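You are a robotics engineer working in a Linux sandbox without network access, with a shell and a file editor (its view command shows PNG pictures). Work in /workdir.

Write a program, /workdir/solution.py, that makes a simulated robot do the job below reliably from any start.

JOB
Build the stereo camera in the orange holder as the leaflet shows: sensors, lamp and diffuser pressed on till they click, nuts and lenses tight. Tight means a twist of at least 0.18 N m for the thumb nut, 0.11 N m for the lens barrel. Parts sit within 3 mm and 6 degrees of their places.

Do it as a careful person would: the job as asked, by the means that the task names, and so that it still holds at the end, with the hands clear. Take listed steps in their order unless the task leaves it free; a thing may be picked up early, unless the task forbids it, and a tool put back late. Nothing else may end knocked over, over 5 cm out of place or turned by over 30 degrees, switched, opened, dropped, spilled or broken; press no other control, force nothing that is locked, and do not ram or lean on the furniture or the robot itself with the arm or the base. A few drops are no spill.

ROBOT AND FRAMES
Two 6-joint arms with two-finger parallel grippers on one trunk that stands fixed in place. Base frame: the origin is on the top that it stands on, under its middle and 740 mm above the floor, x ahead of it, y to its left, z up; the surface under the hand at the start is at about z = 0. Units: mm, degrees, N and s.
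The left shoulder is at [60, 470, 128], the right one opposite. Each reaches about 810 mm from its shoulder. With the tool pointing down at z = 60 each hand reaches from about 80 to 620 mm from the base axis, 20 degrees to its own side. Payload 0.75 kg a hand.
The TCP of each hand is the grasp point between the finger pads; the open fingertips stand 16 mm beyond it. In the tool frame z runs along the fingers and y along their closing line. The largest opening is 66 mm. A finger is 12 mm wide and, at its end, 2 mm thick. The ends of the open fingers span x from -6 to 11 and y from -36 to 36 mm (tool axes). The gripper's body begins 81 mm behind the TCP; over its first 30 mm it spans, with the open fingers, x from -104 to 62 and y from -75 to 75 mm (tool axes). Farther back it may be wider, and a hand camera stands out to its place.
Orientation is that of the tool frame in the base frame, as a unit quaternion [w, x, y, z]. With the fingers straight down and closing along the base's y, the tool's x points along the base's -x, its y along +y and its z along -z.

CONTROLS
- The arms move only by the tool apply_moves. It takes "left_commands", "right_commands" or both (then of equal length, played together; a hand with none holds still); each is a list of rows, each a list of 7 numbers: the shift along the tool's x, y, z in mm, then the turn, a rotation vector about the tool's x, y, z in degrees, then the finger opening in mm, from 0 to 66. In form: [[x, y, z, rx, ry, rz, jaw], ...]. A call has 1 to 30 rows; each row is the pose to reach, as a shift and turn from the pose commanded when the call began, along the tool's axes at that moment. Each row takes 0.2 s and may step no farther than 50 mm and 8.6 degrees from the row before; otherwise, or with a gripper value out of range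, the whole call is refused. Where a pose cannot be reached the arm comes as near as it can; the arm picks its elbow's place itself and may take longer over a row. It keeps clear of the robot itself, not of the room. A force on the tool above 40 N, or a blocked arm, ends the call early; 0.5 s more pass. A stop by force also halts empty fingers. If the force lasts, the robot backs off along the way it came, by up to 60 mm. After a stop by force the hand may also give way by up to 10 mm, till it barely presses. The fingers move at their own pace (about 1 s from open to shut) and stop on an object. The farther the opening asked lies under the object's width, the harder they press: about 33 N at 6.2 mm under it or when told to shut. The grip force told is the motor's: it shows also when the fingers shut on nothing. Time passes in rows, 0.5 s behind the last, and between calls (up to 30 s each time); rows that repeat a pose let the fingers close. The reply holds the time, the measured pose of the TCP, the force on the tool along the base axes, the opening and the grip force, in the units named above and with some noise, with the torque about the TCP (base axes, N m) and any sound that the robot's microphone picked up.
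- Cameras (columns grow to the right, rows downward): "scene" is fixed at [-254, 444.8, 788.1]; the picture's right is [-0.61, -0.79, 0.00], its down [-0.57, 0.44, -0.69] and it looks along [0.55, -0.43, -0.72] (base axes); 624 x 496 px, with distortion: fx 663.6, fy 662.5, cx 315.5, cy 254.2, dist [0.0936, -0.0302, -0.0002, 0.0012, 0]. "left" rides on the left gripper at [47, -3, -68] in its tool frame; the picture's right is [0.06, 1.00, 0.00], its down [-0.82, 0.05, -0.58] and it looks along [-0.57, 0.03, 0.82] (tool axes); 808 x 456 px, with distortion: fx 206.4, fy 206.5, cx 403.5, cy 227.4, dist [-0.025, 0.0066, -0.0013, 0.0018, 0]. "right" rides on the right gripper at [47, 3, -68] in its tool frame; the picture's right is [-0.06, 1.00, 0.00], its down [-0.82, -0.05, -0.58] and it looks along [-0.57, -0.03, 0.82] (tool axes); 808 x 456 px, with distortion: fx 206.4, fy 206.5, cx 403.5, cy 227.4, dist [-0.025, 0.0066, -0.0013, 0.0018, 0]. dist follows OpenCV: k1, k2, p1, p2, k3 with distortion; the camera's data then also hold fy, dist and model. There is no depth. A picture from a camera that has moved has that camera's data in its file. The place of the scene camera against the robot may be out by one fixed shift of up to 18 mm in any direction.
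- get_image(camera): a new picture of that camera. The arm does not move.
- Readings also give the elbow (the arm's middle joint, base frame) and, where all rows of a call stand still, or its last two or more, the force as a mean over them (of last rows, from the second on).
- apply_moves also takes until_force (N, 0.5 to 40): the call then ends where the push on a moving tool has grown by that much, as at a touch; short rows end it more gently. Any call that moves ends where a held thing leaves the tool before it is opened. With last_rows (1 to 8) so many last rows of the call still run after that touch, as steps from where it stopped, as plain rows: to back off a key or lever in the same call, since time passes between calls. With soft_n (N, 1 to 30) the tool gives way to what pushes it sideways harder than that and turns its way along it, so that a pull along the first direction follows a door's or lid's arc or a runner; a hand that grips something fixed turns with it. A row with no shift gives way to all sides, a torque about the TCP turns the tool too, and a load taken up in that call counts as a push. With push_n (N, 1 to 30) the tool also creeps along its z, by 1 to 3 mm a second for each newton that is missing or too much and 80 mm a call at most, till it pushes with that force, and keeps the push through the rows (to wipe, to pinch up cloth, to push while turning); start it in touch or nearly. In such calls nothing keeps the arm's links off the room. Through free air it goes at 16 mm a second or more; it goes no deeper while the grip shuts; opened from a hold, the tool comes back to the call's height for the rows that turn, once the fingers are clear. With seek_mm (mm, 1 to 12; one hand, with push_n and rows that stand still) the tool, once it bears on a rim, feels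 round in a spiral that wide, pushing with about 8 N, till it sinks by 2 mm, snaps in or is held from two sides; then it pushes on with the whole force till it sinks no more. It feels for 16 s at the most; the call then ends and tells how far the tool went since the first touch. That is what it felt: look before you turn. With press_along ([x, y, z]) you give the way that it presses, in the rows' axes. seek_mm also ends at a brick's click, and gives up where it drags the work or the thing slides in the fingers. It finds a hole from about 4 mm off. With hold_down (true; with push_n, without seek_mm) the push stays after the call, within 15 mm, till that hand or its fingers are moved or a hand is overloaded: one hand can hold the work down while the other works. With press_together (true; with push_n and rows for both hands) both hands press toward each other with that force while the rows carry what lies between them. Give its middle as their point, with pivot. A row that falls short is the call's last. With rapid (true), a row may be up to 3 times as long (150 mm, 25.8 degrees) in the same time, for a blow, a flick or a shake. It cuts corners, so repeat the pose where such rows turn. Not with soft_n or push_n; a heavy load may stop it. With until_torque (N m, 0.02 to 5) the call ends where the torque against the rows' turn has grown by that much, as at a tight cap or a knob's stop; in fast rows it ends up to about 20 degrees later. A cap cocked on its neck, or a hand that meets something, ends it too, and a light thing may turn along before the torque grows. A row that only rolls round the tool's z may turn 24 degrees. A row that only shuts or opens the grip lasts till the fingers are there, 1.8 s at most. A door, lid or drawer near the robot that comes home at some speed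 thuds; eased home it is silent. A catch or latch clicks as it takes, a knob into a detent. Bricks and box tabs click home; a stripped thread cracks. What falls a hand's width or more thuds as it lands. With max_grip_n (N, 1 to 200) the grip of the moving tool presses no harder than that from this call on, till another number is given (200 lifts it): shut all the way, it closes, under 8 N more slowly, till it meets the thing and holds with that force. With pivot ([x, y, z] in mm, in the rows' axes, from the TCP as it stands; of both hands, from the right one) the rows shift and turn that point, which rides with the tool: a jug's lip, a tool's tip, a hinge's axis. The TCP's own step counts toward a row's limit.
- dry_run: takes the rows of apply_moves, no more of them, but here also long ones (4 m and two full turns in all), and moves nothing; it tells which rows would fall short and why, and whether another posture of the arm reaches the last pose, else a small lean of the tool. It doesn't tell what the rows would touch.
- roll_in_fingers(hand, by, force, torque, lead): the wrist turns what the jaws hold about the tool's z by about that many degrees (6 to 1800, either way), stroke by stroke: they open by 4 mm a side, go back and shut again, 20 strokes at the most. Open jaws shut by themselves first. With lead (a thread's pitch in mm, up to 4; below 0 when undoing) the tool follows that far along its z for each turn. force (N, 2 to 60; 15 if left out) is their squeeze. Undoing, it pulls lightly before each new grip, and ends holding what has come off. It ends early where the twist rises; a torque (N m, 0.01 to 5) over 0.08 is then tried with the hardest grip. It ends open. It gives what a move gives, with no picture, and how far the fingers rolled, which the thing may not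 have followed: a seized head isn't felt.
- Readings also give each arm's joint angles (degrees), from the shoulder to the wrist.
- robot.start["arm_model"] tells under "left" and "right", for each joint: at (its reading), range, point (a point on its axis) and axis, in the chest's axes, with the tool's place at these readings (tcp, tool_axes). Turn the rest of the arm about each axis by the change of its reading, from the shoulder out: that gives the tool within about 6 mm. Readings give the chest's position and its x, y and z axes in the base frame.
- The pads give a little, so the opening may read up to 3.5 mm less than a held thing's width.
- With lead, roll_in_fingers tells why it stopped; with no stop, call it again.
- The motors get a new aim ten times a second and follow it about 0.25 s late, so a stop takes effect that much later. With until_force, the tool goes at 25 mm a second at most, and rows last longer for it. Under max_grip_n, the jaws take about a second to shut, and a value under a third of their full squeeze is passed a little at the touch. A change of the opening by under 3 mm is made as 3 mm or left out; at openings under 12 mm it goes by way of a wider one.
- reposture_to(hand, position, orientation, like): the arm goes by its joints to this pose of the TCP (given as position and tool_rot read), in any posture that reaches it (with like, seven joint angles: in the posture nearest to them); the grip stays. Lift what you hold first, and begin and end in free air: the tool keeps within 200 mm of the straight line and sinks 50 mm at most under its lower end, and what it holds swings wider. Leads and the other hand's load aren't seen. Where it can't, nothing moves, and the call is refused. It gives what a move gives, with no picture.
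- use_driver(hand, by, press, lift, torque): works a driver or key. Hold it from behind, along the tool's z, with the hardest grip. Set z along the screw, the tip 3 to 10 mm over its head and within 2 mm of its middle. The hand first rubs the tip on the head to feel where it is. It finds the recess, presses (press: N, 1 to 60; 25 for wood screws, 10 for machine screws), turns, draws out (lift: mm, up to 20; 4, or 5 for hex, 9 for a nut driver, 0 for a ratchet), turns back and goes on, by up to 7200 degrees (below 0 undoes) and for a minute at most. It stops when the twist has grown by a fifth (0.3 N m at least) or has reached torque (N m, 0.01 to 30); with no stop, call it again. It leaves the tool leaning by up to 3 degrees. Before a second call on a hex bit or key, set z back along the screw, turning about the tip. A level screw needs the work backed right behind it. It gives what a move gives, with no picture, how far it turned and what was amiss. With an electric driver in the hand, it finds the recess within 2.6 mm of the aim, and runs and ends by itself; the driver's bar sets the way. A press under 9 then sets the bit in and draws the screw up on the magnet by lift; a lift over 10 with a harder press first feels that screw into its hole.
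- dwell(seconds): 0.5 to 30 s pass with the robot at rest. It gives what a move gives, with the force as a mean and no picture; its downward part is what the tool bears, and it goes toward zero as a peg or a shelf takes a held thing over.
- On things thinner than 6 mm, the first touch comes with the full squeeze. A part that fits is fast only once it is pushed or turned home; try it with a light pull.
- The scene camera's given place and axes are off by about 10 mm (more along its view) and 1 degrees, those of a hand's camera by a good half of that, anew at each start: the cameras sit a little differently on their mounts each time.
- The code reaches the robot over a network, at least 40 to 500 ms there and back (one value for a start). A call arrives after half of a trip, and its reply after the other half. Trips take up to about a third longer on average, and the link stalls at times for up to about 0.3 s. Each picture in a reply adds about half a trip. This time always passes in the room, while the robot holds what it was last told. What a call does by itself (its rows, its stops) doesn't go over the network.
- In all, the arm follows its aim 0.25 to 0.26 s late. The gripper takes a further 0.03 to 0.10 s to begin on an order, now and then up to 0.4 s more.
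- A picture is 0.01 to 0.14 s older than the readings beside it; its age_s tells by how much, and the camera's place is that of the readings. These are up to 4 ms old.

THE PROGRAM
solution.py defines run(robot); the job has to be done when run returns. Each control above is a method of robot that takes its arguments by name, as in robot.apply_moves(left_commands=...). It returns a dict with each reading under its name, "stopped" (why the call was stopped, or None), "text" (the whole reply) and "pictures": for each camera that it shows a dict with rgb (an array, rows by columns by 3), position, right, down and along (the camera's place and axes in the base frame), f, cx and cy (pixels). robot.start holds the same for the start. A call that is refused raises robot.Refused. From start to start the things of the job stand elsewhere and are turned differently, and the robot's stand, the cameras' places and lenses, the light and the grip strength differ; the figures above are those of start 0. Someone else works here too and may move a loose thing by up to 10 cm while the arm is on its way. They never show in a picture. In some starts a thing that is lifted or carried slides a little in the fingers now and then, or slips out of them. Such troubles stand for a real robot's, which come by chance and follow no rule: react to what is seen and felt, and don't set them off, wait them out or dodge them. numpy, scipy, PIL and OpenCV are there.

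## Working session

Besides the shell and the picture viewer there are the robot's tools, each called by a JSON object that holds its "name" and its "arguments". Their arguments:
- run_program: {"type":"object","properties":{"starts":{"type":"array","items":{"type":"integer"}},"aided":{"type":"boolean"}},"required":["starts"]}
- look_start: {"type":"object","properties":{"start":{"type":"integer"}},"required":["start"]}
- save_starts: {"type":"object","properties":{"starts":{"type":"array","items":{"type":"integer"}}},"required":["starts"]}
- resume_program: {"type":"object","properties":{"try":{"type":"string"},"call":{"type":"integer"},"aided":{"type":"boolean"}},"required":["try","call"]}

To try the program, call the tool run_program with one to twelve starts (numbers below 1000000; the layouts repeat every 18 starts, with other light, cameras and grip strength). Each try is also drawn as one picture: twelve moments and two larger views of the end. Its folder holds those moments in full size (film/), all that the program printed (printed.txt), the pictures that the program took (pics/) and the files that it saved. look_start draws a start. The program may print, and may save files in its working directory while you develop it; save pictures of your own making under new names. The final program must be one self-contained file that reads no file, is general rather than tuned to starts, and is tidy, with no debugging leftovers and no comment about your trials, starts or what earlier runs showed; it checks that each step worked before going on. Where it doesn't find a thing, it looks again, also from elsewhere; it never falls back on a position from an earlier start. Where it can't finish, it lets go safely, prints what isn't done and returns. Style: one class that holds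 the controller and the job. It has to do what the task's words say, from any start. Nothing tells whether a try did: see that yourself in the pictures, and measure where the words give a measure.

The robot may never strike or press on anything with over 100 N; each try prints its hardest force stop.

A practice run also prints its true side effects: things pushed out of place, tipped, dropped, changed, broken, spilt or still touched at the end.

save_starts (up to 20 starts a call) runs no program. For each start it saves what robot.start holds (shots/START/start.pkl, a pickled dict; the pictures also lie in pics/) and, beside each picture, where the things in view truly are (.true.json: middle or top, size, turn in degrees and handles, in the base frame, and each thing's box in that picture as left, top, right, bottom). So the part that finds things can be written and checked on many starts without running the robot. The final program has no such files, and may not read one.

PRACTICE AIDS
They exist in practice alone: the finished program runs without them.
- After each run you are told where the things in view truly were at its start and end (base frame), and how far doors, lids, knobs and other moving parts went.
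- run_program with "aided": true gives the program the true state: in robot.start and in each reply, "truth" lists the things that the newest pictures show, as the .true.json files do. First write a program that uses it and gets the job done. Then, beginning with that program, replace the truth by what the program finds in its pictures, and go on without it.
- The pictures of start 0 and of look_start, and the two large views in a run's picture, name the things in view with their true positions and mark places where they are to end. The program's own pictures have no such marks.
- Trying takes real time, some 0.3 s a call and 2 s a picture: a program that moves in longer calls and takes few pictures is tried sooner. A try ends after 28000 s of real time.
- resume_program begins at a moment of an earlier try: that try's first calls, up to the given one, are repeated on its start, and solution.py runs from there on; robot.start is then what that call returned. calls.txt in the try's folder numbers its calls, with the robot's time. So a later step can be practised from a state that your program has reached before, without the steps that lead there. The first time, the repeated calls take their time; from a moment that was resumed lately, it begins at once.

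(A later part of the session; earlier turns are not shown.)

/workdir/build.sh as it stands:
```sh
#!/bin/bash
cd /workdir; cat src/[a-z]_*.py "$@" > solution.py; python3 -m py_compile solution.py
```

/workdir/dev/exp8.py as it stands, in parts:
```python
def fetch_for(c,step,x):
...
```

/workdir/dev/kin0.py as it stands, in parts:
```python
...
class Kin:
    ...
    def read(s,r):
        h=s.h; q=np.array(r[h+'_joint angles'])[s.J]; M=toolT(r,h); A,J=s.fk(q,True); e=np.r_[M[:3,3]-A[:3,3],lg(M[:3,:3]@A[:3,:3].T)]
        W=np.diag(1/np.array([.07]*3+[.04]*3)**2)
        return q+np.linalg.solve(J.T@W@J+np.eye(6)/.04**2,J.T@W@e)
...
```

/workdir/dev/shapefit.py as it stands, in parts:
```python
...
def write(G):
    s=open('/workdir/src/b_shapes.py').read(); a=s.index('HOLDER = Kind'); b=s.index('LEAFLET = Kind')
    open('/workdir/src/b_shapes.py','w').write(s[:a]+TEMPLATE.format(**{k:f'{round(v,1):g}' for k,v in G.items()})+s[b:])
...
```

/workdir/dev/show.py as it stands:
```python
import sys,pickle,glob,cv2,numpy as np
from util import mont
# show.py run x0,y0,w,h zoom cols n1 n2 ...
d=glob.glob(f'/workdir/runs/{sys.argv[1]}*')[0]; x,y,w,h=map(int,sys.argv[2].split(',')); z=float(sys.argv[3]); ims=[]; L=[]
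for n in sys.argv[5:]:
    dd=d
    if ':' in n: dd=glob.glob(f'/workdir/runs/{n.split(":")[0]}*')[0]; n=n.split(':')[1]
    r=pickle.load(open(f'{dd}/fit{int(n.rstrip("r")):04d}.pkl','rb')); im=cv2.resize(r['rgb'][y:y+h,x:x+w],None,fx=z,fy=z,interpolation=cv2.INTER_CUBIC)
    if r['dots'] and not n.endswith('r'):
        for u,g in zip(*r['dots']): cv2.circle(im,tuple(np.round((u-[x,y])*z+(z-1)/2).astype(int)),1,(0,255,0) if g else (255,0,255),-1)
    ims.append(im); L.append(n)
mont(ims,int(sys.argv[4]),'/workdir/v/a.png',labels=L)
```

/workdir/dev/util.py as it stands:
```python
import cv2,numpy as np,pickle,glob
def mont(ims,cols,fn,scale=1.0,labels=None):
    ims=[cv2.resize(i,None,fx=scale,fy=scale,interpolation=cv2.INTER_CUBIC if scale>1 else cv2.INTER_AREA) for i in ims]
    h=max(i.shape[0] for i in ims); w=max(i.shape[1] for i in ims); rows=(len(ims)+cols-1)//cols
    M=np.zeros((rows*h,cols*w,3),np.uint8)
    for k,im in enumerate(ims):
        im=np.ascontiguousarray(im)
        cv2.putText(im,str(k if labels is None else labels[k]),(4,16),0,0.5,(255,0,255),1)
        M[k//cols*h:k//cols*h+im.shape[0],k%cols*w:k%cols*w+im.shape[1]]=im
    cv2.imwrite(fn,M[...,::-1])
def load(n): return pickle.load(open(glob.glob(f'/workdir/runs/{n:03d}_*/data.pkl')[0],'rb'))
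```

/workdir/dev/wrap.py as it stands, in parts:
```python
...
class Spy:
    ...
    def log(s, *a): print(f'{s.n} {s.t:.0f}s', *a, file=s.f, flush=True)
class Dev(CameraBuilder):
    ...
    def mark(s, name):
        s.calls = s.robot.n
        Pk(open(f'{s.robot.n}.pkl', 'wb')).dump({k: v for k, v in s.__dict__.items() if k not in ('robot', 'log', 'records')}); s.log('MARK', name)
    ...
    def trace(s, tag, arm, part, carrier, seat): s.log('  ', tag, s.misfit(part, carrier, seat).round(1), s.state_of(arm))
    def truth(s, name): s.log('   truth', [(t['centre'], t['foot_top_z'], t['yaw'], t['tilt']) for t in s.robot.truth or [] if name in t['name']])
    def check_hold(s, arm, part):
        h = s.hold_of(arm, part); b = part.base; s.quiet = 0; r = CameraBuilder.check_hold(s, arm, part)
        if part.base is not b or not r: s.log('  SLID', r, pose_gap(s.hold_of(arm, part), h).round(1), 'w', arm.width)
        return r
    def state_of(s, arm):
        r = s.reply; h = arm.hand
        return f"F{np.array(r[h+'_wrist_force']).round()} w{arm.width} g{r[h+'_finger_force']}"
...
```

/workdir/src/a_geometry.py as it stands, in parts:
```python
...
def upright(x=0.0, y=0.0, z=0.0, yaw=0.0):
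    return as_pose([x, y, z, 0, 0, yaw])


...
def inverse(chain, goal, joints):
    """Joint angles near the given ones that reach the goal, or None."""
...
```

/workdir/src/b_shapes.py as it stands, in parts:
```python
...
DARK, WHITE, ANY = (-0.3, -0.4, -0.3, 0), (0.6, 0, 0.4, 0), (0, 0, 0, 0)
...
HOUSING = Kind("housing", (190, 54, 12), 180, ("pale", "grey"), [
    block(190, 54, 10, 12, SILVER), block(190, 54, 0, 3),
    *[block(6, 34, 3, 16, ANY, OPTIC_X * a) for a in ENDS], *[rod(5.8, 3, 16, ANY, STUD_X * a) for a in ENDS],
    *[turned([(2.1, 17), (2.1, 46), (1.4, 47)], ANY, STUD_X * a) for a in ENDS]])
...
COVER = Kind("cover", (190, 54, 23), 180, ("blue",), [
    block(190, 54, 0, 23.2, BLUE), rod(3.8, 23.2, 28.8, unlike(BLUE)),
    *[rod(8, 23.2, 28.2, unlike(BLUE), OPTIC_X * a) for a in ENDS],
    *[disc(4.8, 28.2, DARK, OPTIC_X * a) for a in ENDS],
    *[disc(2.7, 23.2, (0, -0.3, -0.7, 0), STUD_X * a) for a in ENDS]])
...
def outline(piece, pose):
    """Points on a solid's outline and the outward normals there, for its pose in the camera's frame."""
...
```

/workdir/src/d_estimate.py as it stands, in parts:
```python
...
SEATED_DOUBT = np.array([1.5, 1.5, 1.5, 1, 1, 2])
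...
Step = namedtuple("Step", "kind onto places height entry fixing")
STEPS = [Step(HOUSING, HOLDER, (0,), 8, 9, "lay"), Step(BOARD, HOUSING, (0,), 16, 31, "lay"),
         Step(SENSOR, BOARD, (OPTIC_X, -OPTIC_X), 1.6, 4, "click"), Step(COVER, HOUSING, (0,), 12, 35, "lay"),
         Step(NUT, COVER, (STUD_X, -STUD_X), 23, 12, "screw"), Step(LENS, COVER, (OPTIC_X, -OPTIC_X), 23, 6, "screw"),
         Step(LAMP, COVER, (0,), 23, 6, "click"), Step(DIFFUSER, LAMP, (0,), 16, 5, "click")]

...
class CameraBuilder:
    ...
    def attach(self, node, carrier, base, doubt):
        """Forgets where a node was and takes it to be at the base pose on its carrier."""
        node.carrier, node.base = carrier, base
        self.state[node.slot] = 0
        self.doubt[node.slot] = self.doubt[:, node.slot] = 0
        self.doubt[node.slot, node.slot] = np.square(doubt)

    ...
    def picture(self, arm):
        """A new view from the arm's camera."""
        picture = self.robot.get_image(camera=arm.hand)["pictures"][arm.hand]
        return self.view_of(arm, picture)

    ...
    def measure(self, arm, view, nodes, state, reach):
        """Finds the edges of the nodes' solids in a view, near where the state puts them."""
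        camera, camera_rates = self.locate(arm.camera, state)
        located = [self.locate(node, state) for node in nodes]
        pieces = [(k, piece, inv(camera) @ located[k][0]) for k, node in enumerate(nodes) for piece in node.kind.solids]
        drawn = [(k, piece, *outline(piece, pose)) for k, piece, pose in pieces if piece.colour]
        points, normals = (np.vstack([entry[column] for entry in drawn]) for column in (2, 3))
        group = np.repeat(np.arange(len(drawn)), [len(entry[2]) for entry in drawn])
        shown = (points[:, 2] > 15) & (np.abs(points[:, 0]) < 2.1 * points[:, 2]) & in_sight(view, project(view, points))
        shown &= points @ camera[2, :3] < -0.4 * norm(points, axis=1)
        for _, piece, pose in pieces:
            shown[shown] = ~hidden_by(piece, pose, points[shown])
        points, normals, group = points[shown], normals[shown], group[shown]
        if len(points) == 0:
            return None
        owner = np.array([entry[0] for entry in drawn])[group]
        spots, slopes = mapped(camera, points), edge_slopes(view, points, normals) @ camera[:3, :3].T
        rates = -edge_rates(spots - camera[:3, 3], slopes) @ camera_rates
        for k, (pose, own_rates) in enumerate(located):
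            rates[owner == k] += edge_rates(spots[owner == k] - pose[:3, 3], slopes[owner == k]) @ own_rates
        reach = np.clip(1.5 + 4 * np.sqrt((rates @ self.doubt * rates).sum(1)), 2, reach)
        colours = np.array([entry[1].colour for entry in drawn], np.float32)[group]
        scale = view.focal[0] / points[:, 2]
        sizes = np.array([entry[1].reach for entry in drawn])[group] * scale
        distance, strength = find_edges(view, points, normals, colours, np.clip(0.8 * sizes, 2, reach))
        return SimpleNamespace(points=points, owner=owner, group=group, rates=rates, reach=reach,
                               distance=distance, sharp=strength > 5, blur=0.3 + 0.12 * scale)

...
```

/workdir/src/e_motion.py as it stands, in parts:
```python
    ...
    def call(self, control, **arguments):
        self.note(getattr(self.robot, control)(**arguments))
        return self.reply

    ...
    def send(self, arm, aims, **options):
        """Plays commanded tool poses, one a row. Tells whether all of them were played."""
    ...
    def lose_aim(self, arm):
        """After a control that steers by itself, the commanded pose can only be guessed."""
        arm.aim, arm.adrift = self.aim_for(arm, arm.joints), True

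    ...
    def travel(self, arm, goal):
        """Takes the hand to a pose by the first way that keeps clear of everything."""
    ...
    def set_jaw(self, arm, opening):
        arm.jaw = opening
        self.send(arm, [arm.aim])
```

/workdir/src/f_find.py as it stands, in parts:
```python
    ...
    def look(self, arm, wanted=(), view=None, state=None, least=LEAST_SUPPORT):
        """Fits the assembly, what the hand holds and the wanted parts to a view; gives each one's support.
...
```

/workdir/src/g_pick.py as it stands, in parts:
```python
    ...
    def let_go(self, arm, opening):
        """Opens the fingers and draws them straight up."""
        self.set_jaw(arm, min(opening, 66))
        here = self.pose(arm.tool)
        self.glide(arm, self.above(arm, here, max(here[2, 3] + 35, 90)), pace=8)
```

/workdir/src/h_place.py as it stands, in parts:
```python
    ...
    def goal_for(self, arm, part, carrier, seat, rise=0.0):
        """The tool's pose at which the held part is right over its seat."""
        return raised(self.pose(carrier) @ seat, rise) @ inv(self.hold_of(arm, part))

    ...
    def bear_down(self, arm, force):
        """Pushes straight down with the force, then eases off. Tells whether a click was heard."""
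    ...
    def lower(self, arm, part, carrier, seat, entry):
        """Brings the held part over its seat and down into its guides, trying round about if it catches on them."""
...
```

View /workdir/v/a.png

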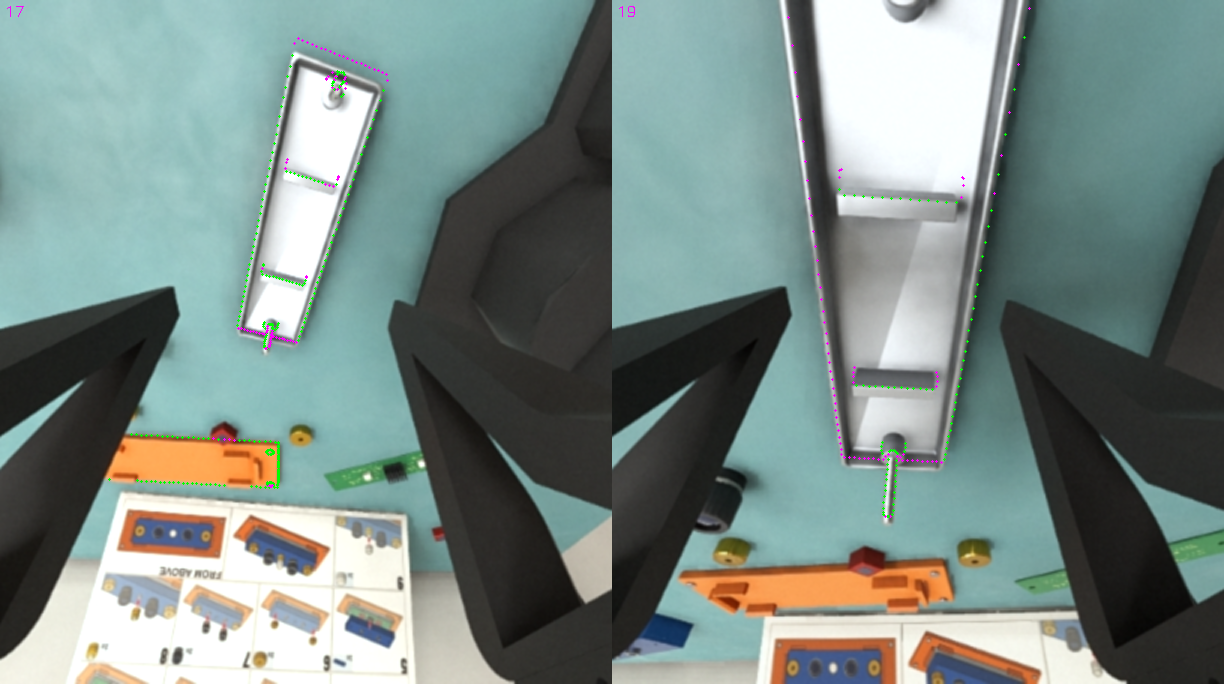

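```bash
cd /workdir; python3 - <<'E'
import re
p='src/d_estimate.py'; s=open(p).read()
s=s.replace("""        drawn = [(k, piece, *outline(piece, pose)) for k, piece, pose in pieces if piece.colour]
""","""        drawn = [(k, piece, *outline(piece, pose)) for k, piece, pose in pieces
                 if piece.colour and (piece.colour != ANY or reach <= 3)]
""")
s=s.replace('Step(COVER, HOUSING, (0,), 12, 35, "lay")','Step(COVER, HOUSING, (0,), 14.3, 32.7, "lay")')
s=s.replace('23, 12, "screw")','23.2, 9.5, "screw")')
open(p,'w').write(s)
E
cat > dev/exp10.py <<'E'
def run(robot):
    c=Dev(robot,'014_start0/165.pkl'); arm,p,carrier,seat=c.cur; G=lambda r:c.goal_for(arm,p,carrier,seat,r); M=lambda t:c.trace(t,arm,p,carrier,seat)
    c.log(c.lower(arm,p,carrier,seat,9.5)); c.truth('nut')
    c.bear_down(arm,3); M('borne'); c.check_hold(arm,p); c.truth('nut'); c.mark('on stud')
    for k in range(3):
        r=c.call('roll_in_fingers',hand=arm.hand,by=360,force=12,lead=1.0); c.log(r['text'][:600]); M('rolled'); c.log(arm.joints); c.lose_aim(arm)
        v=c.picture(arm); c.look(arm,[p],v,least=2); c.truth('nut')
E
./build.sh dev/wrap.py dev/exp10.py
```

```text
(no output)
```

{"name": "resume_program", "arguments": {"try": "014_start0", "call": 165, "aided": true}}

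```text
start 0: the program ran to its end; ended at 521 s after 15 calls; force stops 0; side effects: wc nut0 is still touched; picture: runs/015_start0/film.png
truly, at the start (base frame, mm): camera housing middle [132.0, 188.0, 24.0], turned -130.0 degrees; camera board middle [311.0, 212.0, 8.0], turned -56.0 degrees; camera cover middle [376.0, -246.0, 15.0], turned -85.0 degrees; image sensor middle [412.0, 130.0, 7.0], turned 37.0 degrees; thumb nut middle [227.0, -75.0, 6.0], turned -1.0 degrees; lens barrel middle [178.0, -365.0, 14.0], turned 51.0 degrees; image sensor middle [462.0, 266.0, 7.0], turned 33.0 degrees; thumb nut middle [227.0, -468.0, 6.0], turned -120.0 degrees; lens barrel middle [415.0, -78.0, 14.0], turned -175.0 degrees; fill lamp middle [462.0, -1.0, 11.0], turned 164.0 degrees; lamp diffuser middle [206.0, -128.0, 8.0], turned -179.0 degrees; camera leaflet middle [589.0, -20.0, 133.0], turned -90.0 degrees
truly, at the end (base frame, mm): camera housing middle [339.0, -21.0, 32.0], turned -90.0 degrees; camera cover middle [339.0, -20.0, 37.0], turned -90.0 degrees; image sensor middle [340.0, 16.0, 33.0], turned -1.0 degrees; thumb nut middle [340.0, 61.0, 54.0], turned 104.0 degrees; lens barrel middle [178.0, -365.0, 14.0], turned 51.0 degrees; thumb nut middle [227.0, -468.0, 6.0], turned -120.0 degrees; lens barrel middle [415.0, -78.0, 14.0], turned -175.0 degrees; lamp diffuser middle [206.0, -128.0, 8.0], turned -179.0 degrees; camera leaflet middle [589.0, -20.0, 133.0], turned -90.0 degrees
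```

```bash
cd /workdir; cut -c1-700 runs/015_start0/log.txt; cat runs/015_start0/printed.txt | tail -5; cd dev; python3 show.py 015_start0 254,60,300,330 2 3 $(ls ../runs/015_start0/fit*.pkl | sed 's/.*fit0*//;s/.pkl//' | sed -n '1p;3p;$p')
```

```text
167 375s   fit l d [-0.4 -0.3  0.  -0.1  0.1 -0. ] hold:0.90 hous:0.72 cove:0.88 nut:0.97
169 379s    hover [-0.1  0.3 12.6 -0.3 -0.2 -0.2] F[ 3. -4. -0.] w24.2 g32.9
170 386s    entry [0.5 1.  3.7 0.5 0.2 0.1] F[-3.  2.  9.] w24.2 g32.6
171 386s   fit l d [ 0.1  0.3 -0.3  0.1 -0.   0. ] hold:0.90 hous:0.59 cove:0.87 nut:0.76
171 386s    seen [0.1 0.6 3.4 0.5 0.2 0.2] F[-3.  2.  9.] w24.2 g32.6
171 386s True
171 386s    truth [([341.0, 61.0, 56.0], [50.0, 62.0], 15.0, 0), ([227.0, -468.0, 6.0], [0.0, 12.0], -120.0, 0)]
173 390s    borne [0.2 0.7 3.5 0.5 0.2 0.2] F[ 0. -1.  1.] w24.2 g33.5
174 390s   fit l d [-0.   0.1 -0.2 -0.   0.  -0. ] hold:0.90 hous:0.71 cove:0.86 nut:0.82
174 390s    truth [([341.0, 61.0, 56.0], [50.0, 62.0], 15.0, 0), ([227.0, -468.0, 6.0], [0.0, 12.0], -120.0, 0)]
174 390s MARK on stud
175 411s    * roll_in_fingers {'hand': 'left', 'by': 360, 'force': 12, 'lead': 1.0} None {'fingers rolled': 360.0, 'strokes': 3}
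175 411s time_s: 411.3
left_position: [338.3, 62.2, 64.6]
left_tool_rot: [0.005, 1.0, -0.005, -0.003]
left_wrist_force: [-0.7, 1.2, -0.5]
left_mean force: [-0.6, 1.34, -1.32]
left_ft_torque: [-0.08, -0.11, -0.03]
left_width: 38.7
left_finger_force: 0.0
left_joint angles: [55.5, 31.1, 0.0, 76.2, 0.6, 72.3, -125.3]
left_elbow: [177.0, 300.1, 354.1]
right_position: [227.9, -402.8, 187.5]
right_tool_rot: [0.022, 0.014, 0.999, -0.018]
right_wrist_force: [0.4, 0.7, 0.4]
right_mean force: [0.2, 0.05, 0.04]
right_ft_torque: [-0.03, 0.02, 0.01]
right_width: 65.9
right_finger_force: 0.1
right_joint angles: [25.0
175 411s    rolled [   1.6   -1.2    2.4   -0.7    0.2 -179.1] F[-1.  1. -0.] w38.7 g0.0
175 411s [  55.46   31.17   76.22    0.59   72.29 -125.32]
176 411s   fit l d [ 0.1 -0.3 -0.1  0.2  0.1  0. ] hold:0.88 hous:0.83 cove:0.72 nut:0.81
176 411s    truth [([339.0, 62.0, 55.0], [49.0, 61.0], 16.0, 0), ([227.0, -468.0, 6.0], [0.0, 12.0], -120.0, 0)]
177 485s    * roll_in_fingers {'hand': 'left', 'by': 360, 'force': 12, 'lead': 1.0} None {'fingers rolled': 212.0, 'strokes': 4}
177 485s time_s: 484.9
left_position: [337.2, 59.7, 63.0]
left_tool_rot: [-0.004, 0.901, -0.434, -0.004]
left_wrist_force: [-1.0, 3.3, 0.3]
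left_mean force: [-2.1, 3.87, 0.38]
left_ft_torque: [0.03, -0.02, 0.01]
left_width: 65.3
left_finger_force: 0.0
left_joint angles: [56.1, 32.2, 0.0, 74.7, -0.3, 73.7, -175.3]
left_elbow: [177.0, 296.0, 350.0]
right_position: [227.9, -402.8, 187.5]
right_tool_rot: [0.022, 0.014, 0.999, -0.018]
right_wrist_force: [-0.1, -0.3, -1.4]
right_mean force: [0.1, 0.14, -0.12]
right_ft_torque: [-0.01, -0.02, 0.0]
right_width: 65.9
right_finger_force: 0.1
right_joint angles: [
177 485s    rolled [  2.8   0.    1.3   0.5   1.5 130.1] F[-1.  3.  0.] w65.3 g0.0
177 485s [  56.06   32.22   74.73   -0.26   73.68 -175.33]
178 485s   fit l d [ 0.1  0.1 -0.3  0.1  0.1  0.1] hold:0.93 hous:0.91 cove:0.75 nut:0.25
178 485s    truth [([339.0, 61.0, 55.0], [49.0, 61.0], 167.0, 0), ([227.0, -468.0, 6.0], [0.0, 12.0], -120.0, 0)]
179 520s    * roll_in_fingers {'hand': 'left', 'by': 360, 'force': 12, 'lead': 1.0} the arm has no room for the strokes {'fingers rolled': 64.0, 'strokes': 3}
179 520s time_s: 520.4
left_position: [337.8, 61.4, 64.7]
left_tool_rot: [-0.007, 0.962, -0.273, -0.005]
left_wrist_force: [3.3, -4.3, 2.0]
left_ft_torque: [0.11, 0.13, 0.06]
left_width: 25.0
left_finger_force: 10.4
left_joint angles: [55.9, 32.1, 0.0, 74.6, -0.2, 74.2, -155.8]
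left_elbow: [178.0, 296.0, 349.9]
right_position: [227.8, -402.8, 187.5]
right_tool_rot: [0.022, 0.014, 0.999, -0.018]
right_wrist_force: [0.2, -0.3, 0.3]
right_ft_torque: [-0.03, -0.01, 0.0]
right_width: 65.9
right_finger_force: 0.1
right_joint angles: [25.0, -35.1, 0.0, 129.0, -2.9, 84.6, 26.9]
right_elbow: [-52.0, -522.0, 408
179 520s    rolled [  2.1  -1.4   3.    0.5   1.8 149.9] F[ 3. -4.  2.] w25.0 g10.4
179 520s [  55.88   32.1    74.61   -0.24   74.21 -155.79]
180 520s   fit l d [ 0.1  0.  -0.6  0.1  0.1 -0. ] hold:0.89 hous:0.88 cove:0.79 nut:0.41
180 520s    truth [([340.0, 61.0, 54.0], [48.0, 60.0], 104.0, 0), ([227.0, -468.0, 6.0], [0.0, 12.0], -120.0, 0)]
```

View /workdir/v/a.png

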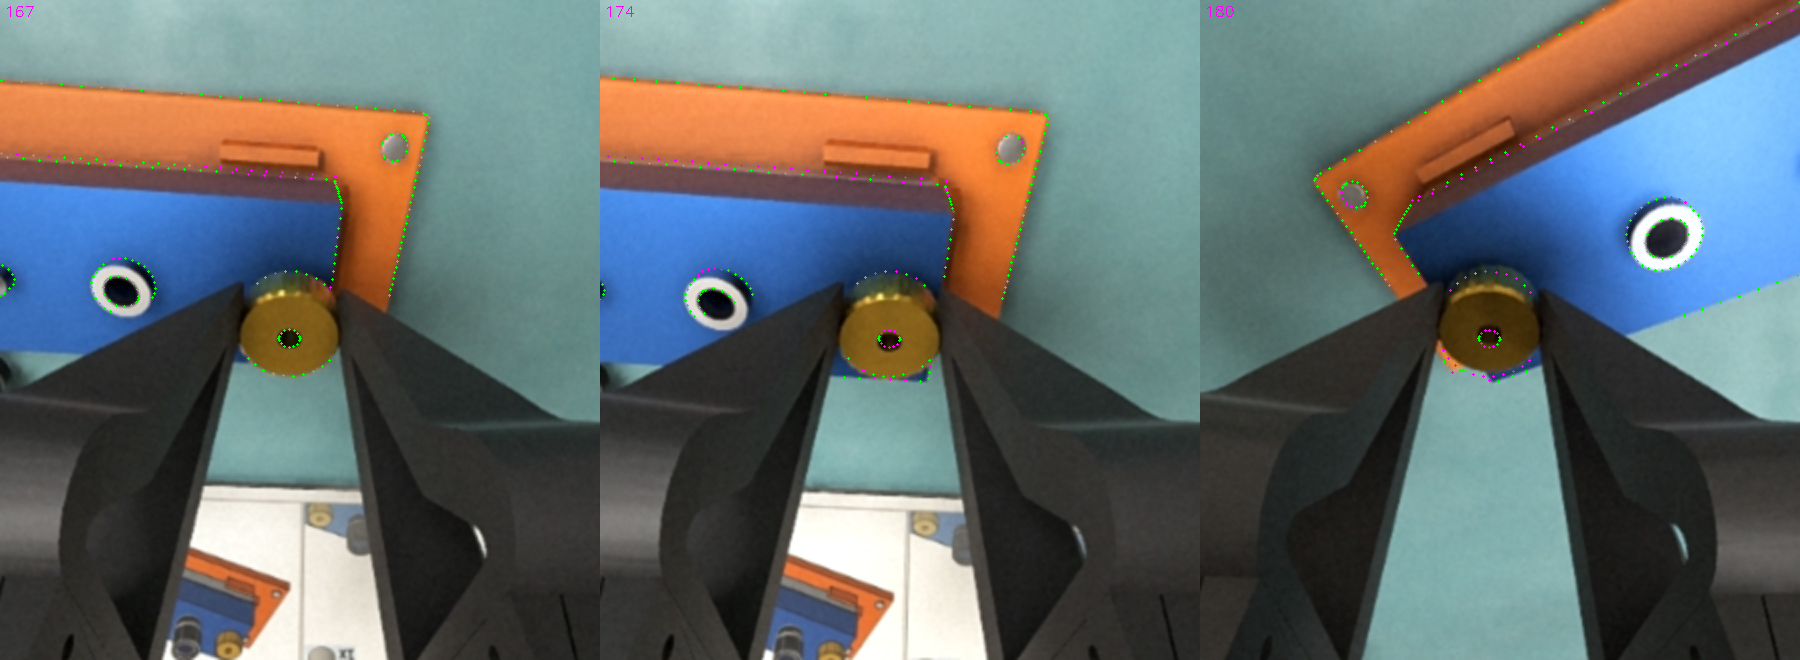

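```bash
cd /workdir; cat > dev/exp10.py <<'E'
def roll(c,arm,angle,**o):
    n=int(abs(angle)/23.5)+1; aims=[arm.aim@upright(yaw=angle*k/n) for k in range(1,n+1)]
    return c.send(arm,aims+[aims[-1]]*2,**o)
def run(robot):
    c=Dev(robot,'015_start0/174.pkl'); arm,p,carrier,seat=c.cur; G=lambda r:c.goal_for(arm,p,carrier,seat,r); M=lambda t:c.trace(t,arm,p,carrier,seat)
    c.log(arm.chain.limits, arm.joints); T=lambda:c.reply[arm.hand+'_ft_torque']
    roll(c,arm,arm.joints[5]+85); c.log('T',T(),arm.joints)
    for k in range(12):
        c.set_jaw(arm,33); c.log('open',T(),arm.width); roll(c,arm,-170); c.log('back',T(),arm.width)
        c.set_jaw(arm,0); c.log('shut',T(),c.state_of(arm)); roll(c,arm,170); c.log('T',T(),arm.joints); M('rolled')
        if k%2 or k>6: c.look(arm,[p],least=2); c.truth('nut')
    c.log(c.reply['text'])
    c.mark('tight')
E
./build.sh dev/wrap.py dev/exp10.py
```

```text
(no output)
```

{"name": "resume_program", "arguments": {"try": "015_start0", "call": 174, "aided": true}}

```text
start 0: the program ran to its end; ended at 504 s after 57 calls; force stops 0; side effects: wc nut0 is still touched; picture: runs/016_start0/film.png
truly, at the start (base frame, mm): camera housing middle [132.0, 188.0, 24.0], turned -130.0 degrees; camera board middle [311.0, 212.0, 8.0], turned -56.0 degrees; camera cover middle [376.0, -246.0, 15.0], turned -85.0 degrees; image sensor middle [412.0, 130.0, 7.0], turned 37.0 degrees; thumb nut middle [227.0, -75.0, 6.0], turned -1.0 degrees; lens barrel middle [178.0, -365.0, 14.0], turned 51.0 degrees; image sensor middle [462.0, 266.0, 7.0], turned 33.0 degrees; thumb nut middle [227.0, -468.0, 6.0], turned -120.0 degrees; lens barrel middle [415.0, -78.0, 14.0], turned -175.0 degrees; fill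 lamp middle [462.0, -1.0, 11.0], turned 164.0 degrees; lamp diffuser middle [206.0, -128.0, 8.0], turned -179.0 degrees; camera leaflet middle [589.0, -20.0, 133.0], turned -90.0 degrees
truly, at the end (base frame, mm): camera housing middle [339.0, -20.0, 32.0], turned -90.0 degrees; camera cover middle [339.0, -20.0, 37.0], turned -90.0 degrees; thumb nut middle [339.0, 62.0, 51.0], turned 4.0 degrees; lens barrel middle [178.0, -365.0, 14.0], turned 51.0 degrees; thumb nut middle [227.0, -468.0, 6.0], turned -120.0 degrees; lens barrel middle [415.0, -78.0, 14.0], turned -175.0 degrees; fill lamp middle [462.0, -1.0, 11.0], turned 164.0 degrees; lamp diffuser middle [206.0, -128.0, 8.0], turned -179.0 degrees; camera leaflet middle [589.0, -20.0, 133.0], turned -90.0 degrees
```

```bash
cd /workdir; cut -c1-150 runs/016_start0/log.txt | grep -v "fit l\|right_\|open\|back"; cat runs/016_start0/printed.txt | tail -5
```

```text
174 0s [[-175.  175.]
 [-104.   70.]
 [   2.  178.]
 [-175.  175.]
 [-105.  126.]
 [-175.  175.]] [55.46 31.15 76.07  0.6  72.24 53.99]
175 393s T [0.06, 0.16, 0.09] [ 55.36  31.19  76.03   0.57  72.39 -84.28]
178 399s shut [0.14, 0.05, -0.04] F[ 4. -5.  1.] w24.8 g32.6
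179 402s T [0.01, -0.02, 0.05] [ 55.45  31.1   76.12   0.6   72.28 -84.67]
179 402s    rolled [   1.4   -0.     3.5   -0.4    0.4 -138.4] F[-0. -1.  0.] w24.8 g32.5
182 408s shut [0.0, -0.05, -0.01] F[-0. -1.  1.] w24.8 g33.5
183 410s T [-0.04, -0.01, 0.04] [ 55.41  31.11  76.11   0.58  72.42 -84.58]
183 410s    rolled [   1.2   -0.7    3.5   -0.4    0.3 -138.3] F[ 0.  1. -0.] w24.8 g33.6
184 410s    truth [([339.0, 62.0, 55.0], [49.0, 61.0], -103.0, 0), ([227.0, -468.0, 6.0], [0.0, 12.0], -120.0, 0)]
187 417s shut [0.1, 0.04, -0.01] F[ 0. -2. -0.] w24.2 g33.6
188 420s T [-0.04, 0.05, 0.09] [ 55.46  31.11  76.11   0.5   72.2  -84.6 ]
188 420s    rolled [   1.3    0.3    3.9   -0.4    0.6 -138.3] F[-1.  2.  0.] w24.2 g33.2
191 426s shut [-0.08, -0.02, -0.01] F[-1. -0.  0.] w24.8 g33.3
192 429s T [0.05, 0.05, 0.01] [ 55.38  31.07  76.13   0.67  72.36 -84.84]
192 429s    rolled [   1.4   -0.3    4.    -0.2    0.5 -138.4] F[-0. -1. -0.] w24.8 g32.9
193 429s    truth [([339.0, 62.0, 54.0], [48.0, 60.0], -82.0, 0), ([227.0, -468.0, 6.0], [0.0, 12.0], -120.0, 0)]
196 435s shut [0.17, 0.02, -0.01] F[ 1. -2.  0.] w24.6 g33.2
197 438s T [0.14, 0.09, 0.02] [ 55.51  31.07  76.13   0.56  72.23 -84.76]
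197 438s    rolled [   1.9    0.4    4.1   -0.3    0.6 -138.5] F[ 1. -2. -1.] w24.6 g33.2
200 444s shut [0.06, 0.07, -0.03] F[ 1. -2. -0.] w24.2 g32.6
201 447s T [0.06, 0.05, 0.06] [ 55.45  31.05  76.2    0.52  72.24 -84.66]
201 447s    rolled [   1.5   -0.2    3.9   -0.4    0.6 -138.4] F[ 0. -0. -0.] w24.2 g32.9
202 447s    truth [([339.0, 62.0, 53.0], [47.0, 60.0], -61.0, 0), ([227.0, -468.0, 6.0], [0.0, 12.0], -120.0, 0)]
205 453s shut [0.08, 0.03, -0.01] F[ 1. -1.  0.] w25.0 g32.6
206 456s T [0.33, 0.17, 0.03] [ 55.44  31.01  76.23   0.5   72.16 -84.73]
206 456s    rolled [   1.3   -0.     4.1   -0.4    0.7 -138.4] F[ 4. -5.  2.] w24.8 g32.9
209 463s shut [0.16, 0.1, -0.06] F[ 1. -3. -1.] w24.3 g33.0
210 466s T [0.03, 0.03, 0.02] [ 55.43  31.    76.24   0.51  72.21 -84.67]
210 466s    rolled [   1.3   -0.3    4.1   -0.4    0.6 -138.4] F[-0.  1.  0.] w24.3 g32.6
211 466s    truth [([339.0, 62.0, 53.0], [47.0, 59.0], -38.0, 0), ([227.0, -468.0, 6.0], [0.0, 12.0], -120.0, 0)]
214 472s shut [0.11, 0.06, -0.03] F[ 1. -1. -0.] w24.6 g33.0
215 475s T [-0.04, 0.0, 0.09] [ 55.52  30.99  76.24   0.51  72.21 -84.37]
215 475s    rolled [   2.    -0.     4.2   -0.4    0.6 -138.2] F[-0.  2.  0.] w24.5 g32.7
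216 475s    truth [([339.0, 62.0, 52.0], [46.0, 58.0], 152.0, 0), ([227.0, -468.0, 6.0], [0.0, 12.0], -120.0, 0)]
219 482s shut [0.12, 0.04, -0.07] F[ 1. -2.  0.] w25.0 g32.9
220 485s T [0.31, 0.31, 0.08] [ 55.46  31.    76.24   0.62  72.23 -84.57]
220 485s    rolled [   1.9   -0.1    4.2   -0.3    0.6 -138.3] F[ 3. -5.  1.] w25.0 g33.2
221 485s    truth [([339.0, 62.0, 52.0], [46.0, 58.0], -17.0, 1), ([227.0, -468.0, 6.0], [0.0, 12.0], -120.0, 0)]
224 491s shut [0.08, 0.06, -0.04] F[ 1. -2. -0.] w24.3 g32.7
225 494s T [0.13, 0.14, 0.04] [ 55.42  30.97  76.29   0.61  72.2  -84.59]
225 494s    rolled [   1.6   -0.4    4.2   -0.3    0.6 -138.2] F[ 1. -1. -1.] w24.3 g32.3
226 494s    truth [([339.0, 62.0, 52.0], [45.0, 58.0], 174.0, 0), ([227.0, -468.0, 6.0], [0.0, 12.0], -120.0, 0)]
229 501s shut [0.17, 0.12, 0.01] F[ 2. -1. -0.] w24.3 g32.9
230 504s T [0.1, 0.05, 0.25] [ 55.4   30.94  76.34   0.48  72.21 -83.92]
230 504s    rolled [   1.1   -0.8    4.2   -0.4    0.6 -137.6] F[0. 0. 0.] w24.3 g32.6
231 504s    truth [([339.0, 62.0, 51.0], [45.0, 57.0], 4.0, 1), ([227.0, -468.0, 6.0], [0.0, 12.0], -120.0, 0)]
231 504s time_s: 503.5
left_position: [338.9, 62.8, 66.0]
left_tool_rot: [0.006, 0.937, 0.349, -0.003]
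left_wrist_force: [0.0, 0.5, 0.1]
left_mean force: [-0.62, 1.13, 0.07]
left_ft_torque: [0.1, 0.05, 0.25]
left_width: 24.3
left_finger_force: 32.6
left_joint angles: [55.4, 31.0, 0.0, 76.3, 0.5, 72.2, -83.9]
left_elbow: [177.0, 301.0, 354.8]
left joints allow a turn about the tool's z of: [90.0, -260.0]
chest position: [-0.0, -0.1, 128.1]
chest axes: [[1.0, 0.0, 0.0], [0.0, 1.0, 0.0], [0.0, 0.0, 1.0]]
231 504s MARK tight
```

```bash
cd /workdir; cat > dev/exp10.py <<'E'
def roll(c,arm,angle,**o):
    n=int(abs(angle)/23.5)+1; aims=[arm.aim@upright(yaw=angle*k/n) for k in range(1,n+1)]
    return c.send(arm,aims+[aims[-1]]*2,**o)
def run(robot):
    c=Dev(robot,'016_start0/231.pkl'); arm,p,carrier,seat=c.cur; G=lambda r:c.goal_for(arm,p,carrier,seat,r); M=lambda t:c.trace(t,arm,p,carrier,seat)
    T=lambda:(c.reply[arm.hand+'_ft_torque'][2], (inverse(arm.chain,arm.aim,arm.joints)-arm.joints)[5].round(2))
    c.log(T())
    c.set_jaw(arm,33); roll(c,arm,-170); c.log('back',T()); roll(c,arm,20); c.log('free',T());  c.set_jaw(arm,0); c.log('shut',T())
    for a in (5,5,5,5,10,10,20,40,40):
        roll(c,arm,a); c.log(a,T()); c.picture(arm); c.truth('nut')
    c.set_jaw(arm,33); c.picture(arm); c.truth('nut')
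E
./build.sh dev/wrap.py dev/exp10.py
```

```text
(no output)
```

{"name": "resume_program", "arguments": {"try": "016_start0", "call": 231, "aided": true}}

```text
start 0: the program ran to its end; ended at 535 s after 24 calls; force stops 0; side effects: none; picture: runs/017_start0/film.png
truly, at the start (base frame, mm): camera housing middle [132.0, 188.0, 24.0], turned -130.0 degrees; camera board middle [311.0, 212.0, 8.0], turned -56.0 degrees; camera cover middle [376.0, -246.0, 15.0], turned -85.0 degrees; image sensor middle [412.0, 130.0, 7.0], turned 37.0 degrees; thumb nut middle [227.0, -75.0, 6.0], turned -1.0 degrees; lens barrel middle [178.0, -365.0, 14.0], turned 51.0 degrees; image sensor middle [462.0, 266.0, 7.0], turned 33.0 degrees; thumb nut middle [227.0, -468.0, 6.0], turned -120.0 degrees; lens barrel middle [415.0, -78.0, 14.0], turned -175.0 degrees; fill lamp middle [462.0, -1.0, 11.0], turned 164.0 degrees; lamp diffuser middle [206.0, -128.0, 8.0], turned -179.0 degrees; camera leaflet middle [589.0, -20.0, 133.0], turned -90.0 degrees
truly, at the end (base frame, mm): camera housing middle [340.0, -21.0, 32.0], turned -90.0 degrees; camera cover middle [340.0, -21.0, 37.0], turned -90.0 degrees; thumb nut middle [341.0, 61.0, 51.0], turned -15.0 degrees; lens barrel middle [178.0, -365.0, 14.0], turned 51.0 degrees; thumb nut middle [227.0, -468.0, 6.0], turned -120.0 degrees; lens barrel middle [415.0, -78.0, 14.0], turned -175.0 degrees; fill lamp middle [462.0, -1.0, 11.0], turned 164.0 degrees; lamp diffuser middle [206.0, -128.0, 8.0], turned -179.0 degrees; camera leaflet middle [589.0, -20.0, 133.0], turned -90.0 degrees
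```

```bash
cd /workdir; cut -c1-150 runs/017_start0/log.txt | sed 's/, (\[227.*//' ; cat runs/017_start0/printed.txt | tail -5
```

```text
231 0s (0.22, np.float64(-0.92))
233 508s back (-0.04, np.float64(0.08))
234 510s free (0.0, np.float64(0.14))
235 512s shut (-0.03, np.float64(0.09))
236 513s 5 (0.28, np.float64(-1.23))
237 513s    truth [([340.0, 62.0, 51.0], [45.0, 57.0], 0.0, 0)
238 515s 5 (0.28, np.float64(-1.09))
239 515s    truth [([341.0, 62.0, 51.0], [45.0, 57.0], -3.0, 0)
240 518s 5 (0.28, np.float64(-0.81))
241 518s    truth [([341.0, 62.0, 51.0], [45.0, 57.0], -3.0, 0)
242 520s 5 (0.2, np.float64(-0.57))
243 520s    truth [([341.0, 62.0, 51.0], [45.0, 57.0], -4.0, 0)
244 522s 10 (0.21, np.float64(-0.75))
245 522s    truth [([341.0, 62.0, 51.0], [45.0, 57.0], -4.0, 0)
246 524s 10 (0.36, np.float64(-1.5))
247 524s    truth [([341.0, 62.0, 51.0], [45.0, 57.0], -6.0, 0)
248 526s 20 (0.39, np.float64(-1.62))
249 526s    truth [([341.0, 61.0, 51.0], [45.0, 57.0], -7.0, 1)
250 529s 40 (0.44, np.float64(-1.52))
251 529s    truth [([342.0, 61.0, 52.0], [45.0, 58.0], -12.0, 2)
252 532s    * apply_moves {} stopped in row 4 (left hand): the held thing left the tool; the commanded pose is now the measured one {'stopped in row 4
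252 532s 40 (0.03, np.float64(0.04))
253 532s    truth [([340.0, 61.0, 51.0], [45.0, 57.0], -15.0, 0)
255 534s    truth [([341.0, 61.0, 51.0], [45.0, 57.0], -15.0, 0)
```

```bash
cd /workdir; sed -i 's/(OPTIC_X, -OPTIC_X), 23, 6, "screw")/(OPTIC_X, -OPTIC_X), 23.2, 5, "screw")/; s/Step(LAMP, COVER, (0,), 23, 6, "click")/Step(LAMP, COVER, (0,), 23.2, 5.6, "click")/' src/d_estimate.py
sed -n '1,/^    return arm,p,carrier,seat/p' dev/exp8.py > dev/expbase.py
cat >> dev/expbase.py <<'E'
def roll(c,arm,angle,**o):
    n=int(abs(angle)/23.5)+1; aims=[arm.aim@upright(yaw=angle*k/n) for k in range(1,n+1)]
    return c.send(arm,aims,**o)
E
cat > dev/exp10.py <<'E'
def run(robot):
    c=Dev(robot,'016_start0/231.pkl'); arm,p,carrier,seat=c.cur; G=lambda r:c.goal_for(arm,p,carrier,seat,r); M=lambda t:c.trace(t,arm,p,carrier,seat)
    T=lambda:(c.reply[arm.hand+'_ft_torque'][2], float((inverse(arm.chain,arm.aim,arm.joints)-arm.joints)[5].round(2)))
    c.attach(p,carrier,seat,SEATED_DOUBT); c.let_go(arm,36); c.look(arm); M('free')
    step=STEPS[5]
    arm,p,carrier,seat=fetch_for(c,step,step.places[0])
    c.travel(arm,G(step.entry+25)); c.check_hold(arm,p); c.cur=arm,p,carrier,seat; c.mark('high '+p.kind.name)
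    c.log(c.lower(arm,p,carrier,seat,9)); c.bear_down(arm,3); M('borne'); c.check_hold(arm,p); c.truth('lens'); c.mark('on boss')
    roll(c,arm,min(arm.joints[5]+85,170)); c.log('T',T(),arm.joints)
    for k in range(14):
        c.set_jaw(arm,35); roll(c,arm,-170); c.set_jaw(arm,0)
        for j in range(3):
            roll(c,arm,56.6); c.log('T',T())
            if T()[1]<-0.75: break
        M('rolled'); c.look(arm,[p],least=2); c.truth('lens')
        if T()[1]<-0.75: break
    c.mark('tight')
E
./build.sh dev/wrap.py dev/expbase.py dev/exp10.py
```

```text
(no output)
```

{"name": "resume_program", "arguments": {"try": "016_start0", "call": 231, "aided": true}}

```text
start 0: the program ran to its end; ended at 718 s after 122 calls; force stops 0; side effects: wc lens1 is still touched; picture: runs/018_start0/film.png
truly, at the start (base frame, mm): camera housing middle [132.0, 188.0, 24.0], turned -130.0 degrees; camera board middle [311.0, 212.0, 8.0], turned -56.0 degrees; camera cover middle [376.0, -246.0, 15.0], turned -85.0 degrees; image sensor middle [412.0, 130.0, 7.0], turned 37.0 degrees; thumb nut middle [227.0, -75.0, 6.0], turned -1.0 degrees; lens barrel middle [178.0, -365.0, 14.0], turned 51.0 degrees; image sensor middle [462.0, 266.0, 7.0], turned 33.0 degrees; thumb nut middle [227.0, -468.0, 6.0], turned -120.0 degrees; lens barrel middle [415.0, -78.0, 14.0], turned -175.0 degrees; fill lamp middle [462.0, -1.0, 11.0], turned 164.0 degrees; lamp diffuser middle [206.0, -128.0, 8.0], turned -179.0 degrees; camera leaflet middle [589.0, -20.0, 133.0], turned -90.0 degrees
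truly, at the end (base frame, mm): camera housing middle [341.0, -16.0, 45.0], turned -90.0 degrees; camera cover middle [342.0, -15.0, 50.0], turned -90.0 degrees; thumb nut middle [342.0, 68.0, 53.0], turned 4.0 degrees; lens barrel middle [178.0, -365.0, 14.0], turned 51.0 degrees; thumb nut middle [227.0, -468.0, 6.0], turned -120.0 degrees; lens barrel middle [343.0, 23.0, 68.0], turned -134.0 degrees; fill lamp middle [462.0, -1.0, 11.0], turned 164.0 degrees; lamp diffuser middle [206.0, -128.0, 8.0], turned -179.0 degrees; camera leaflet middle [589.0, -20.0, 133.0], turned -90.0 degrees
```

```bash
cd /workdir; cut -c1-170 runs/018_start0/log.txt | grep -v travel | head -90; cat runs/018_start0/printed.txt | tail -5
```

```text
234 508s   fit l d [-0.1  0.1 -0.2  0.   0.1  0. ] hold:1.00 hous:0.89 cove:0.17 nut:0.98
234 508s    free [ 0.7 -0.1  0.9 -0.   0.4  0.2] F[ 5. -6.  2.] w36.3 g0.1
237 521s   fit r d [ 1.1  0.7  0.4  0.   0.  -0.2] hold:0.99 hous:0.62 cove:0.84 nut:0.29 lens:0.90
237 521s inspect r lens [418.3 -75.8  -0.   -0.    0.  175.2] -> True 
239 524s   fit r d [-0.2 -0.   0.2 -0.1  0.1  0. ] hold:1.00 hous:1.00 cove:0.13 lens:0.82
244 536s pick r lens [  0.7   0.   29.7  -0.3  -0.  180. ] -> True F[-4. -5. -2.] w26.1 g33.2
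245 536s   fit r d [-0.1  0.1 -0.1 -0.   0.  -0. ] hold:1.00 hous:0.96 cove:0.20 lens:0.97
247 542s   fit r d [ 0.4 -0.2 -0.5 -0.   0.   0.1] hold:0.97 hous:0.61 cove:0.83 nut:0.25 lens:0.81
247 542s MARK high lens
249 545s   fit r d [0.6 0.3 0.4 0.  0.  0.1] hold:0.77 hous:0.50 cove:0.85 lens:0.81
249 545s    hover [ 0.4  0.4 12.5 -0.1 -0.3  0.3] F[ 1.  1. -3.] w26.1 g32.9
250 553s    entry [ 0.1 -0.2  1.1 -0.3  0.   0.1] F[-2. -5.  6.] w25.9 g32.9
251 553s   fit r d [ 0.4  0.1  0.1 -0.1 -0.  -0. ] hold:0.88 hous:0.54 cove:0.77 lens:0.70
251 553s    seen [-0.2 -0.1  1.2 -0.2  0.   0.1] F[-2. -5.  6.] w25.9 g32.9
251 553s True
253 556s    borne [-0.2 -0.1  1.2 -0.3  0.2  0.1] F[ 9. 15.  6.] w25.9 g32.7
254 556s   fit r d [ 0.1  0.1 -0.   0.  -0.   0. ] hold:0.90 hous:0.56 cove:0.80 lens:0.74
254 556s    truth [([178.0, -365.0, 14.0], [0.0, 28.0], 51.0, 0), ([339.0, 16.0, 62.0], [48.0, 76.0], -135.0, 0)]
254 556s MARK on boss
255 560s T (0.05, 0.62) [ 61.59  45.32  48.37  -2.98  83.45 150.82]
259 566s T (0.06, 0.72)
260 568s T (0.03, 0.65)
261 570s T (0.03, 0.86)
261 570s    rolled [   2.     1.8    0.8   -1.7   -0.9 -117.1] F[ 0.  1. -0.] w26.7 g32.8
262 570s   fit r d [ 0.3  0.6  0.   0.  -0.1 -0. ] hold:0.80 hous:0.80 cove:0.71 nut:0.61 lens:0.69
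262 570s    truth [([178.0, -365.0, 14.0], [0.0, 28.0], 51.0, 0), ([339.0, 15.0, 61.0], [47.0, 75.0], -63.0, 0)]
266 577s T (0.04, 0.35)
267 579s T (0.04, 0.82)
268 581s T (0.02, 0.68)
268 581s    rolled [   1.4    0.3    1.9   -1.8   -0.9 -117.1] F[ 1.  2. -0.] w26.2 g33.0
269 581s   fit r d [ 0.6  0.6 -0.2  0.1 -0.1  0. ] hold:0.77 hous:0.60 cove:0.82 nut:0.41 lens:0.76
269 581s    truth [([178.0, -365.0, 14.0], [0.0, 28.0], 51.0, 0), ([339.0, 15.0, 62.0], [48.0, 76.0], 132.0, 1)]
273 588s T (0.0, 0.72)
274 590s T (0.04, 0.77)
275 591s T (0.04, 0.72)
275 591s    rolled [   1.4    1.1    2.4   -1.7   -1.  -117. ] F[-3. -5.  0.] w26.2 g33.1
276 591s   fit r d [ 0.3  0.6  0.2  0.1 -0.1 -0. ] hold:0.81 hous:0.87 cove:0.80 nut:0.57 lens:0.23
276 591s    truth [([178.0, -365.0, 14.0], [0.0, 28.0], 51.0, 0), ([339.0, 15.0, 61.0], [47.0, 75.0], -39.0, 0)]
280 599s T (0.01, 0.28)
281 601s T (0.04, 0.63)
282 603s T (0.03, 0.9)
282 603s    rolled [   1.5    0.8    1.2   -1.8   -1.  -116.6] F[ 5. 10.  0.] w26.9 g32.6
283 603s   fit r d [ 0.4  0.6  0.2 -0.  -0.1  0. ] hold:0.81 hous:0.47 cove:0.75 nut:0.70 lens:0.24
283 603s    truth [([178.0, -365.0, 14.0], [0.0, 28.0], 51.0, 0), ([339.0, 15.0, 60.0], [46.0, 74.0], 151.0, 0)]
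287 611s T (0.06, 0.78)
288 612s T (0.01, 0.93)
289 614s T (0.07, 0.62)
289 614s    rolled [   1.4    0.4    2.3   -1.9   -0.9 -116.6] F[-2. -8. -0.] w26.1 g33.0
290 614s   fit r d [ 0.7  0.6  0.1  0.1 -0.   0. ] hold:0.81 hous:0.47 cove:0.78 nut:0.48 lens:0.29
290 614s    truth [([178.0, -365.0, 14.0], [0.0, 28.0], 51.0, 0), ([339.0, 15.0, 60.0], [46.0, 75.0], -15.0, 1)]
294 622s T (0.01, 0.42)
295 624s T (0.22, 1.47)
296 625s T (0.2, 0.44)
296 625s    rolled [  -2.    -9.3    7.3   -4.2   -1.4 -116.1] F[ 5. 12. -1.] w20.2 g33.0
297 625s   fit r d [ 0.3  0.2 -0.2  0.  -0.1  0. ] hold:0.96 hous:0.40 cove:0.35 nut:0.23 lens:0.00
297 625s    truth [([178.0, -365.0, 14.0], [0.0, 28.0], 51.0, 0), ([338.0, 14.0, 63.0], [49.0, 78.0], -134.0, 2)]
301 633s T (0.38, 2.01)
302 635s T (-0.05, 0.32)
303 636s    * apply_moves {} stopped in row 1 (right hand): the held thing left the tool; the commanded pose is now the measured one {'stopped in row 1 (right hand)': 'th
303 636s T (-0.01, -0.18)
303 636s    rolled [  8.8 -13.9   5.9  -2.1  -1.5 -61.4] F[2. 7. 2.] w0.0 g25.1
304 636s   fit r d [-0.1  0.4 -0.2 -0.  -0.1  0. ] hold:0.98 hous:0.78 cove:0.51 nut:0.71 lens:0.00
304 636s    truth [([178.0, -365.0, 14.0], [0.0, 28.0], 51.0, 0), ([340.0, 15.0, 59.0], [45.0, 73.0], -134.0, 0)]
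308 645s T (0.01, 0.83)
309 646s T (0.02, 0.28)
310 648s T (0.01, 0.39)
310 648s    rolled [  7.  -13.1  13.3  -2.7  -0.8 -60.6] F[-1. -2.  1.] w0.0 g25.8
311 648s   fit r d [ 0.2 -0.   0.1  0.  -0.1 -0.2] hold:0.88 hous:0.71 cove:0.40 nut:0.21 lens:0.00
311 648s    truth [([178.0, -365.0, 14.0], [0.0, 28.0], 51.0, 0), ([342.0, 18.0, 63.0], [48.0, 78.0], -135.0, 4)]
315 656s T (-0.01, 0.26)
316 658s T (0.0, 0.72)
317 659s T (0.0, 0.54)
317 659s    rolled [  9.7 -10.5  15.8  -2.   -1.  -60.3] F[-3. -7.  5.] w0.0 g26.0
318 659s   fit r d [ 0.3 -0.   0.1  0.  -0.1 -0.2] hold:0.78 hous:0.37 cove:0.09 nut:0.05 lens:0.10
318 659s    truth [([178.0, -365.0, 14.0], [0.0, 28.0], 51.0, 0), ([343.0, 24.0, 68.0], [52.0, 85.0], -134.0, 9)]
322 668s T (0.06, 0.56)
323 669s T (0.0, 0.46)
324 671s T (0.02, 0.2)
324 671s    rolled [  7.8 -13.   11.7  -2.5  -0.9 -60.4] F[ -5. -10.  -1.] w0.0 g26.0
325 671s   fit r d [-0.2  0.1 -0.   0.  -0.1 -0.1] hold:0.98 hous:0.89 cove:0.72 nut:0.92 lens:0.00
325 671s    truth [([178.0, -365.0, 14.0], [0.0, 28.0], 51.0, 0), ([341.0, 17.0, 59.0], [45.0, 73.0], -134.0, 0)]
329 679s T (0.05, 0.64)
330 681s T (-0.01, 0.66)
331 682s T (0.01, 0.5)
331 682s    rolled [  7.8 -12.4  11.   -2.4  -0.9 -59.9] F[ -5. -12.  -2.] w0.0 g25.7
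332 682s   fit r d [-0.3  0.3  0.1 -0.1 -0.1 -0.1] hold:0.91 hous:0.87 cove:0.63 nut:0.94 lens:0.00
332 682s    truth [([178.0, -365.0, 14.0], [0.0, 28.0], 51.0, 0), ([341.0, 16.0, 59.0], [45.0, 73.0], -134.0, 0)]
336 690s T (0.0, 0.64)
337 692s T (-0.04, 0.77)
338 694s T (-0.03, 0.52)
```

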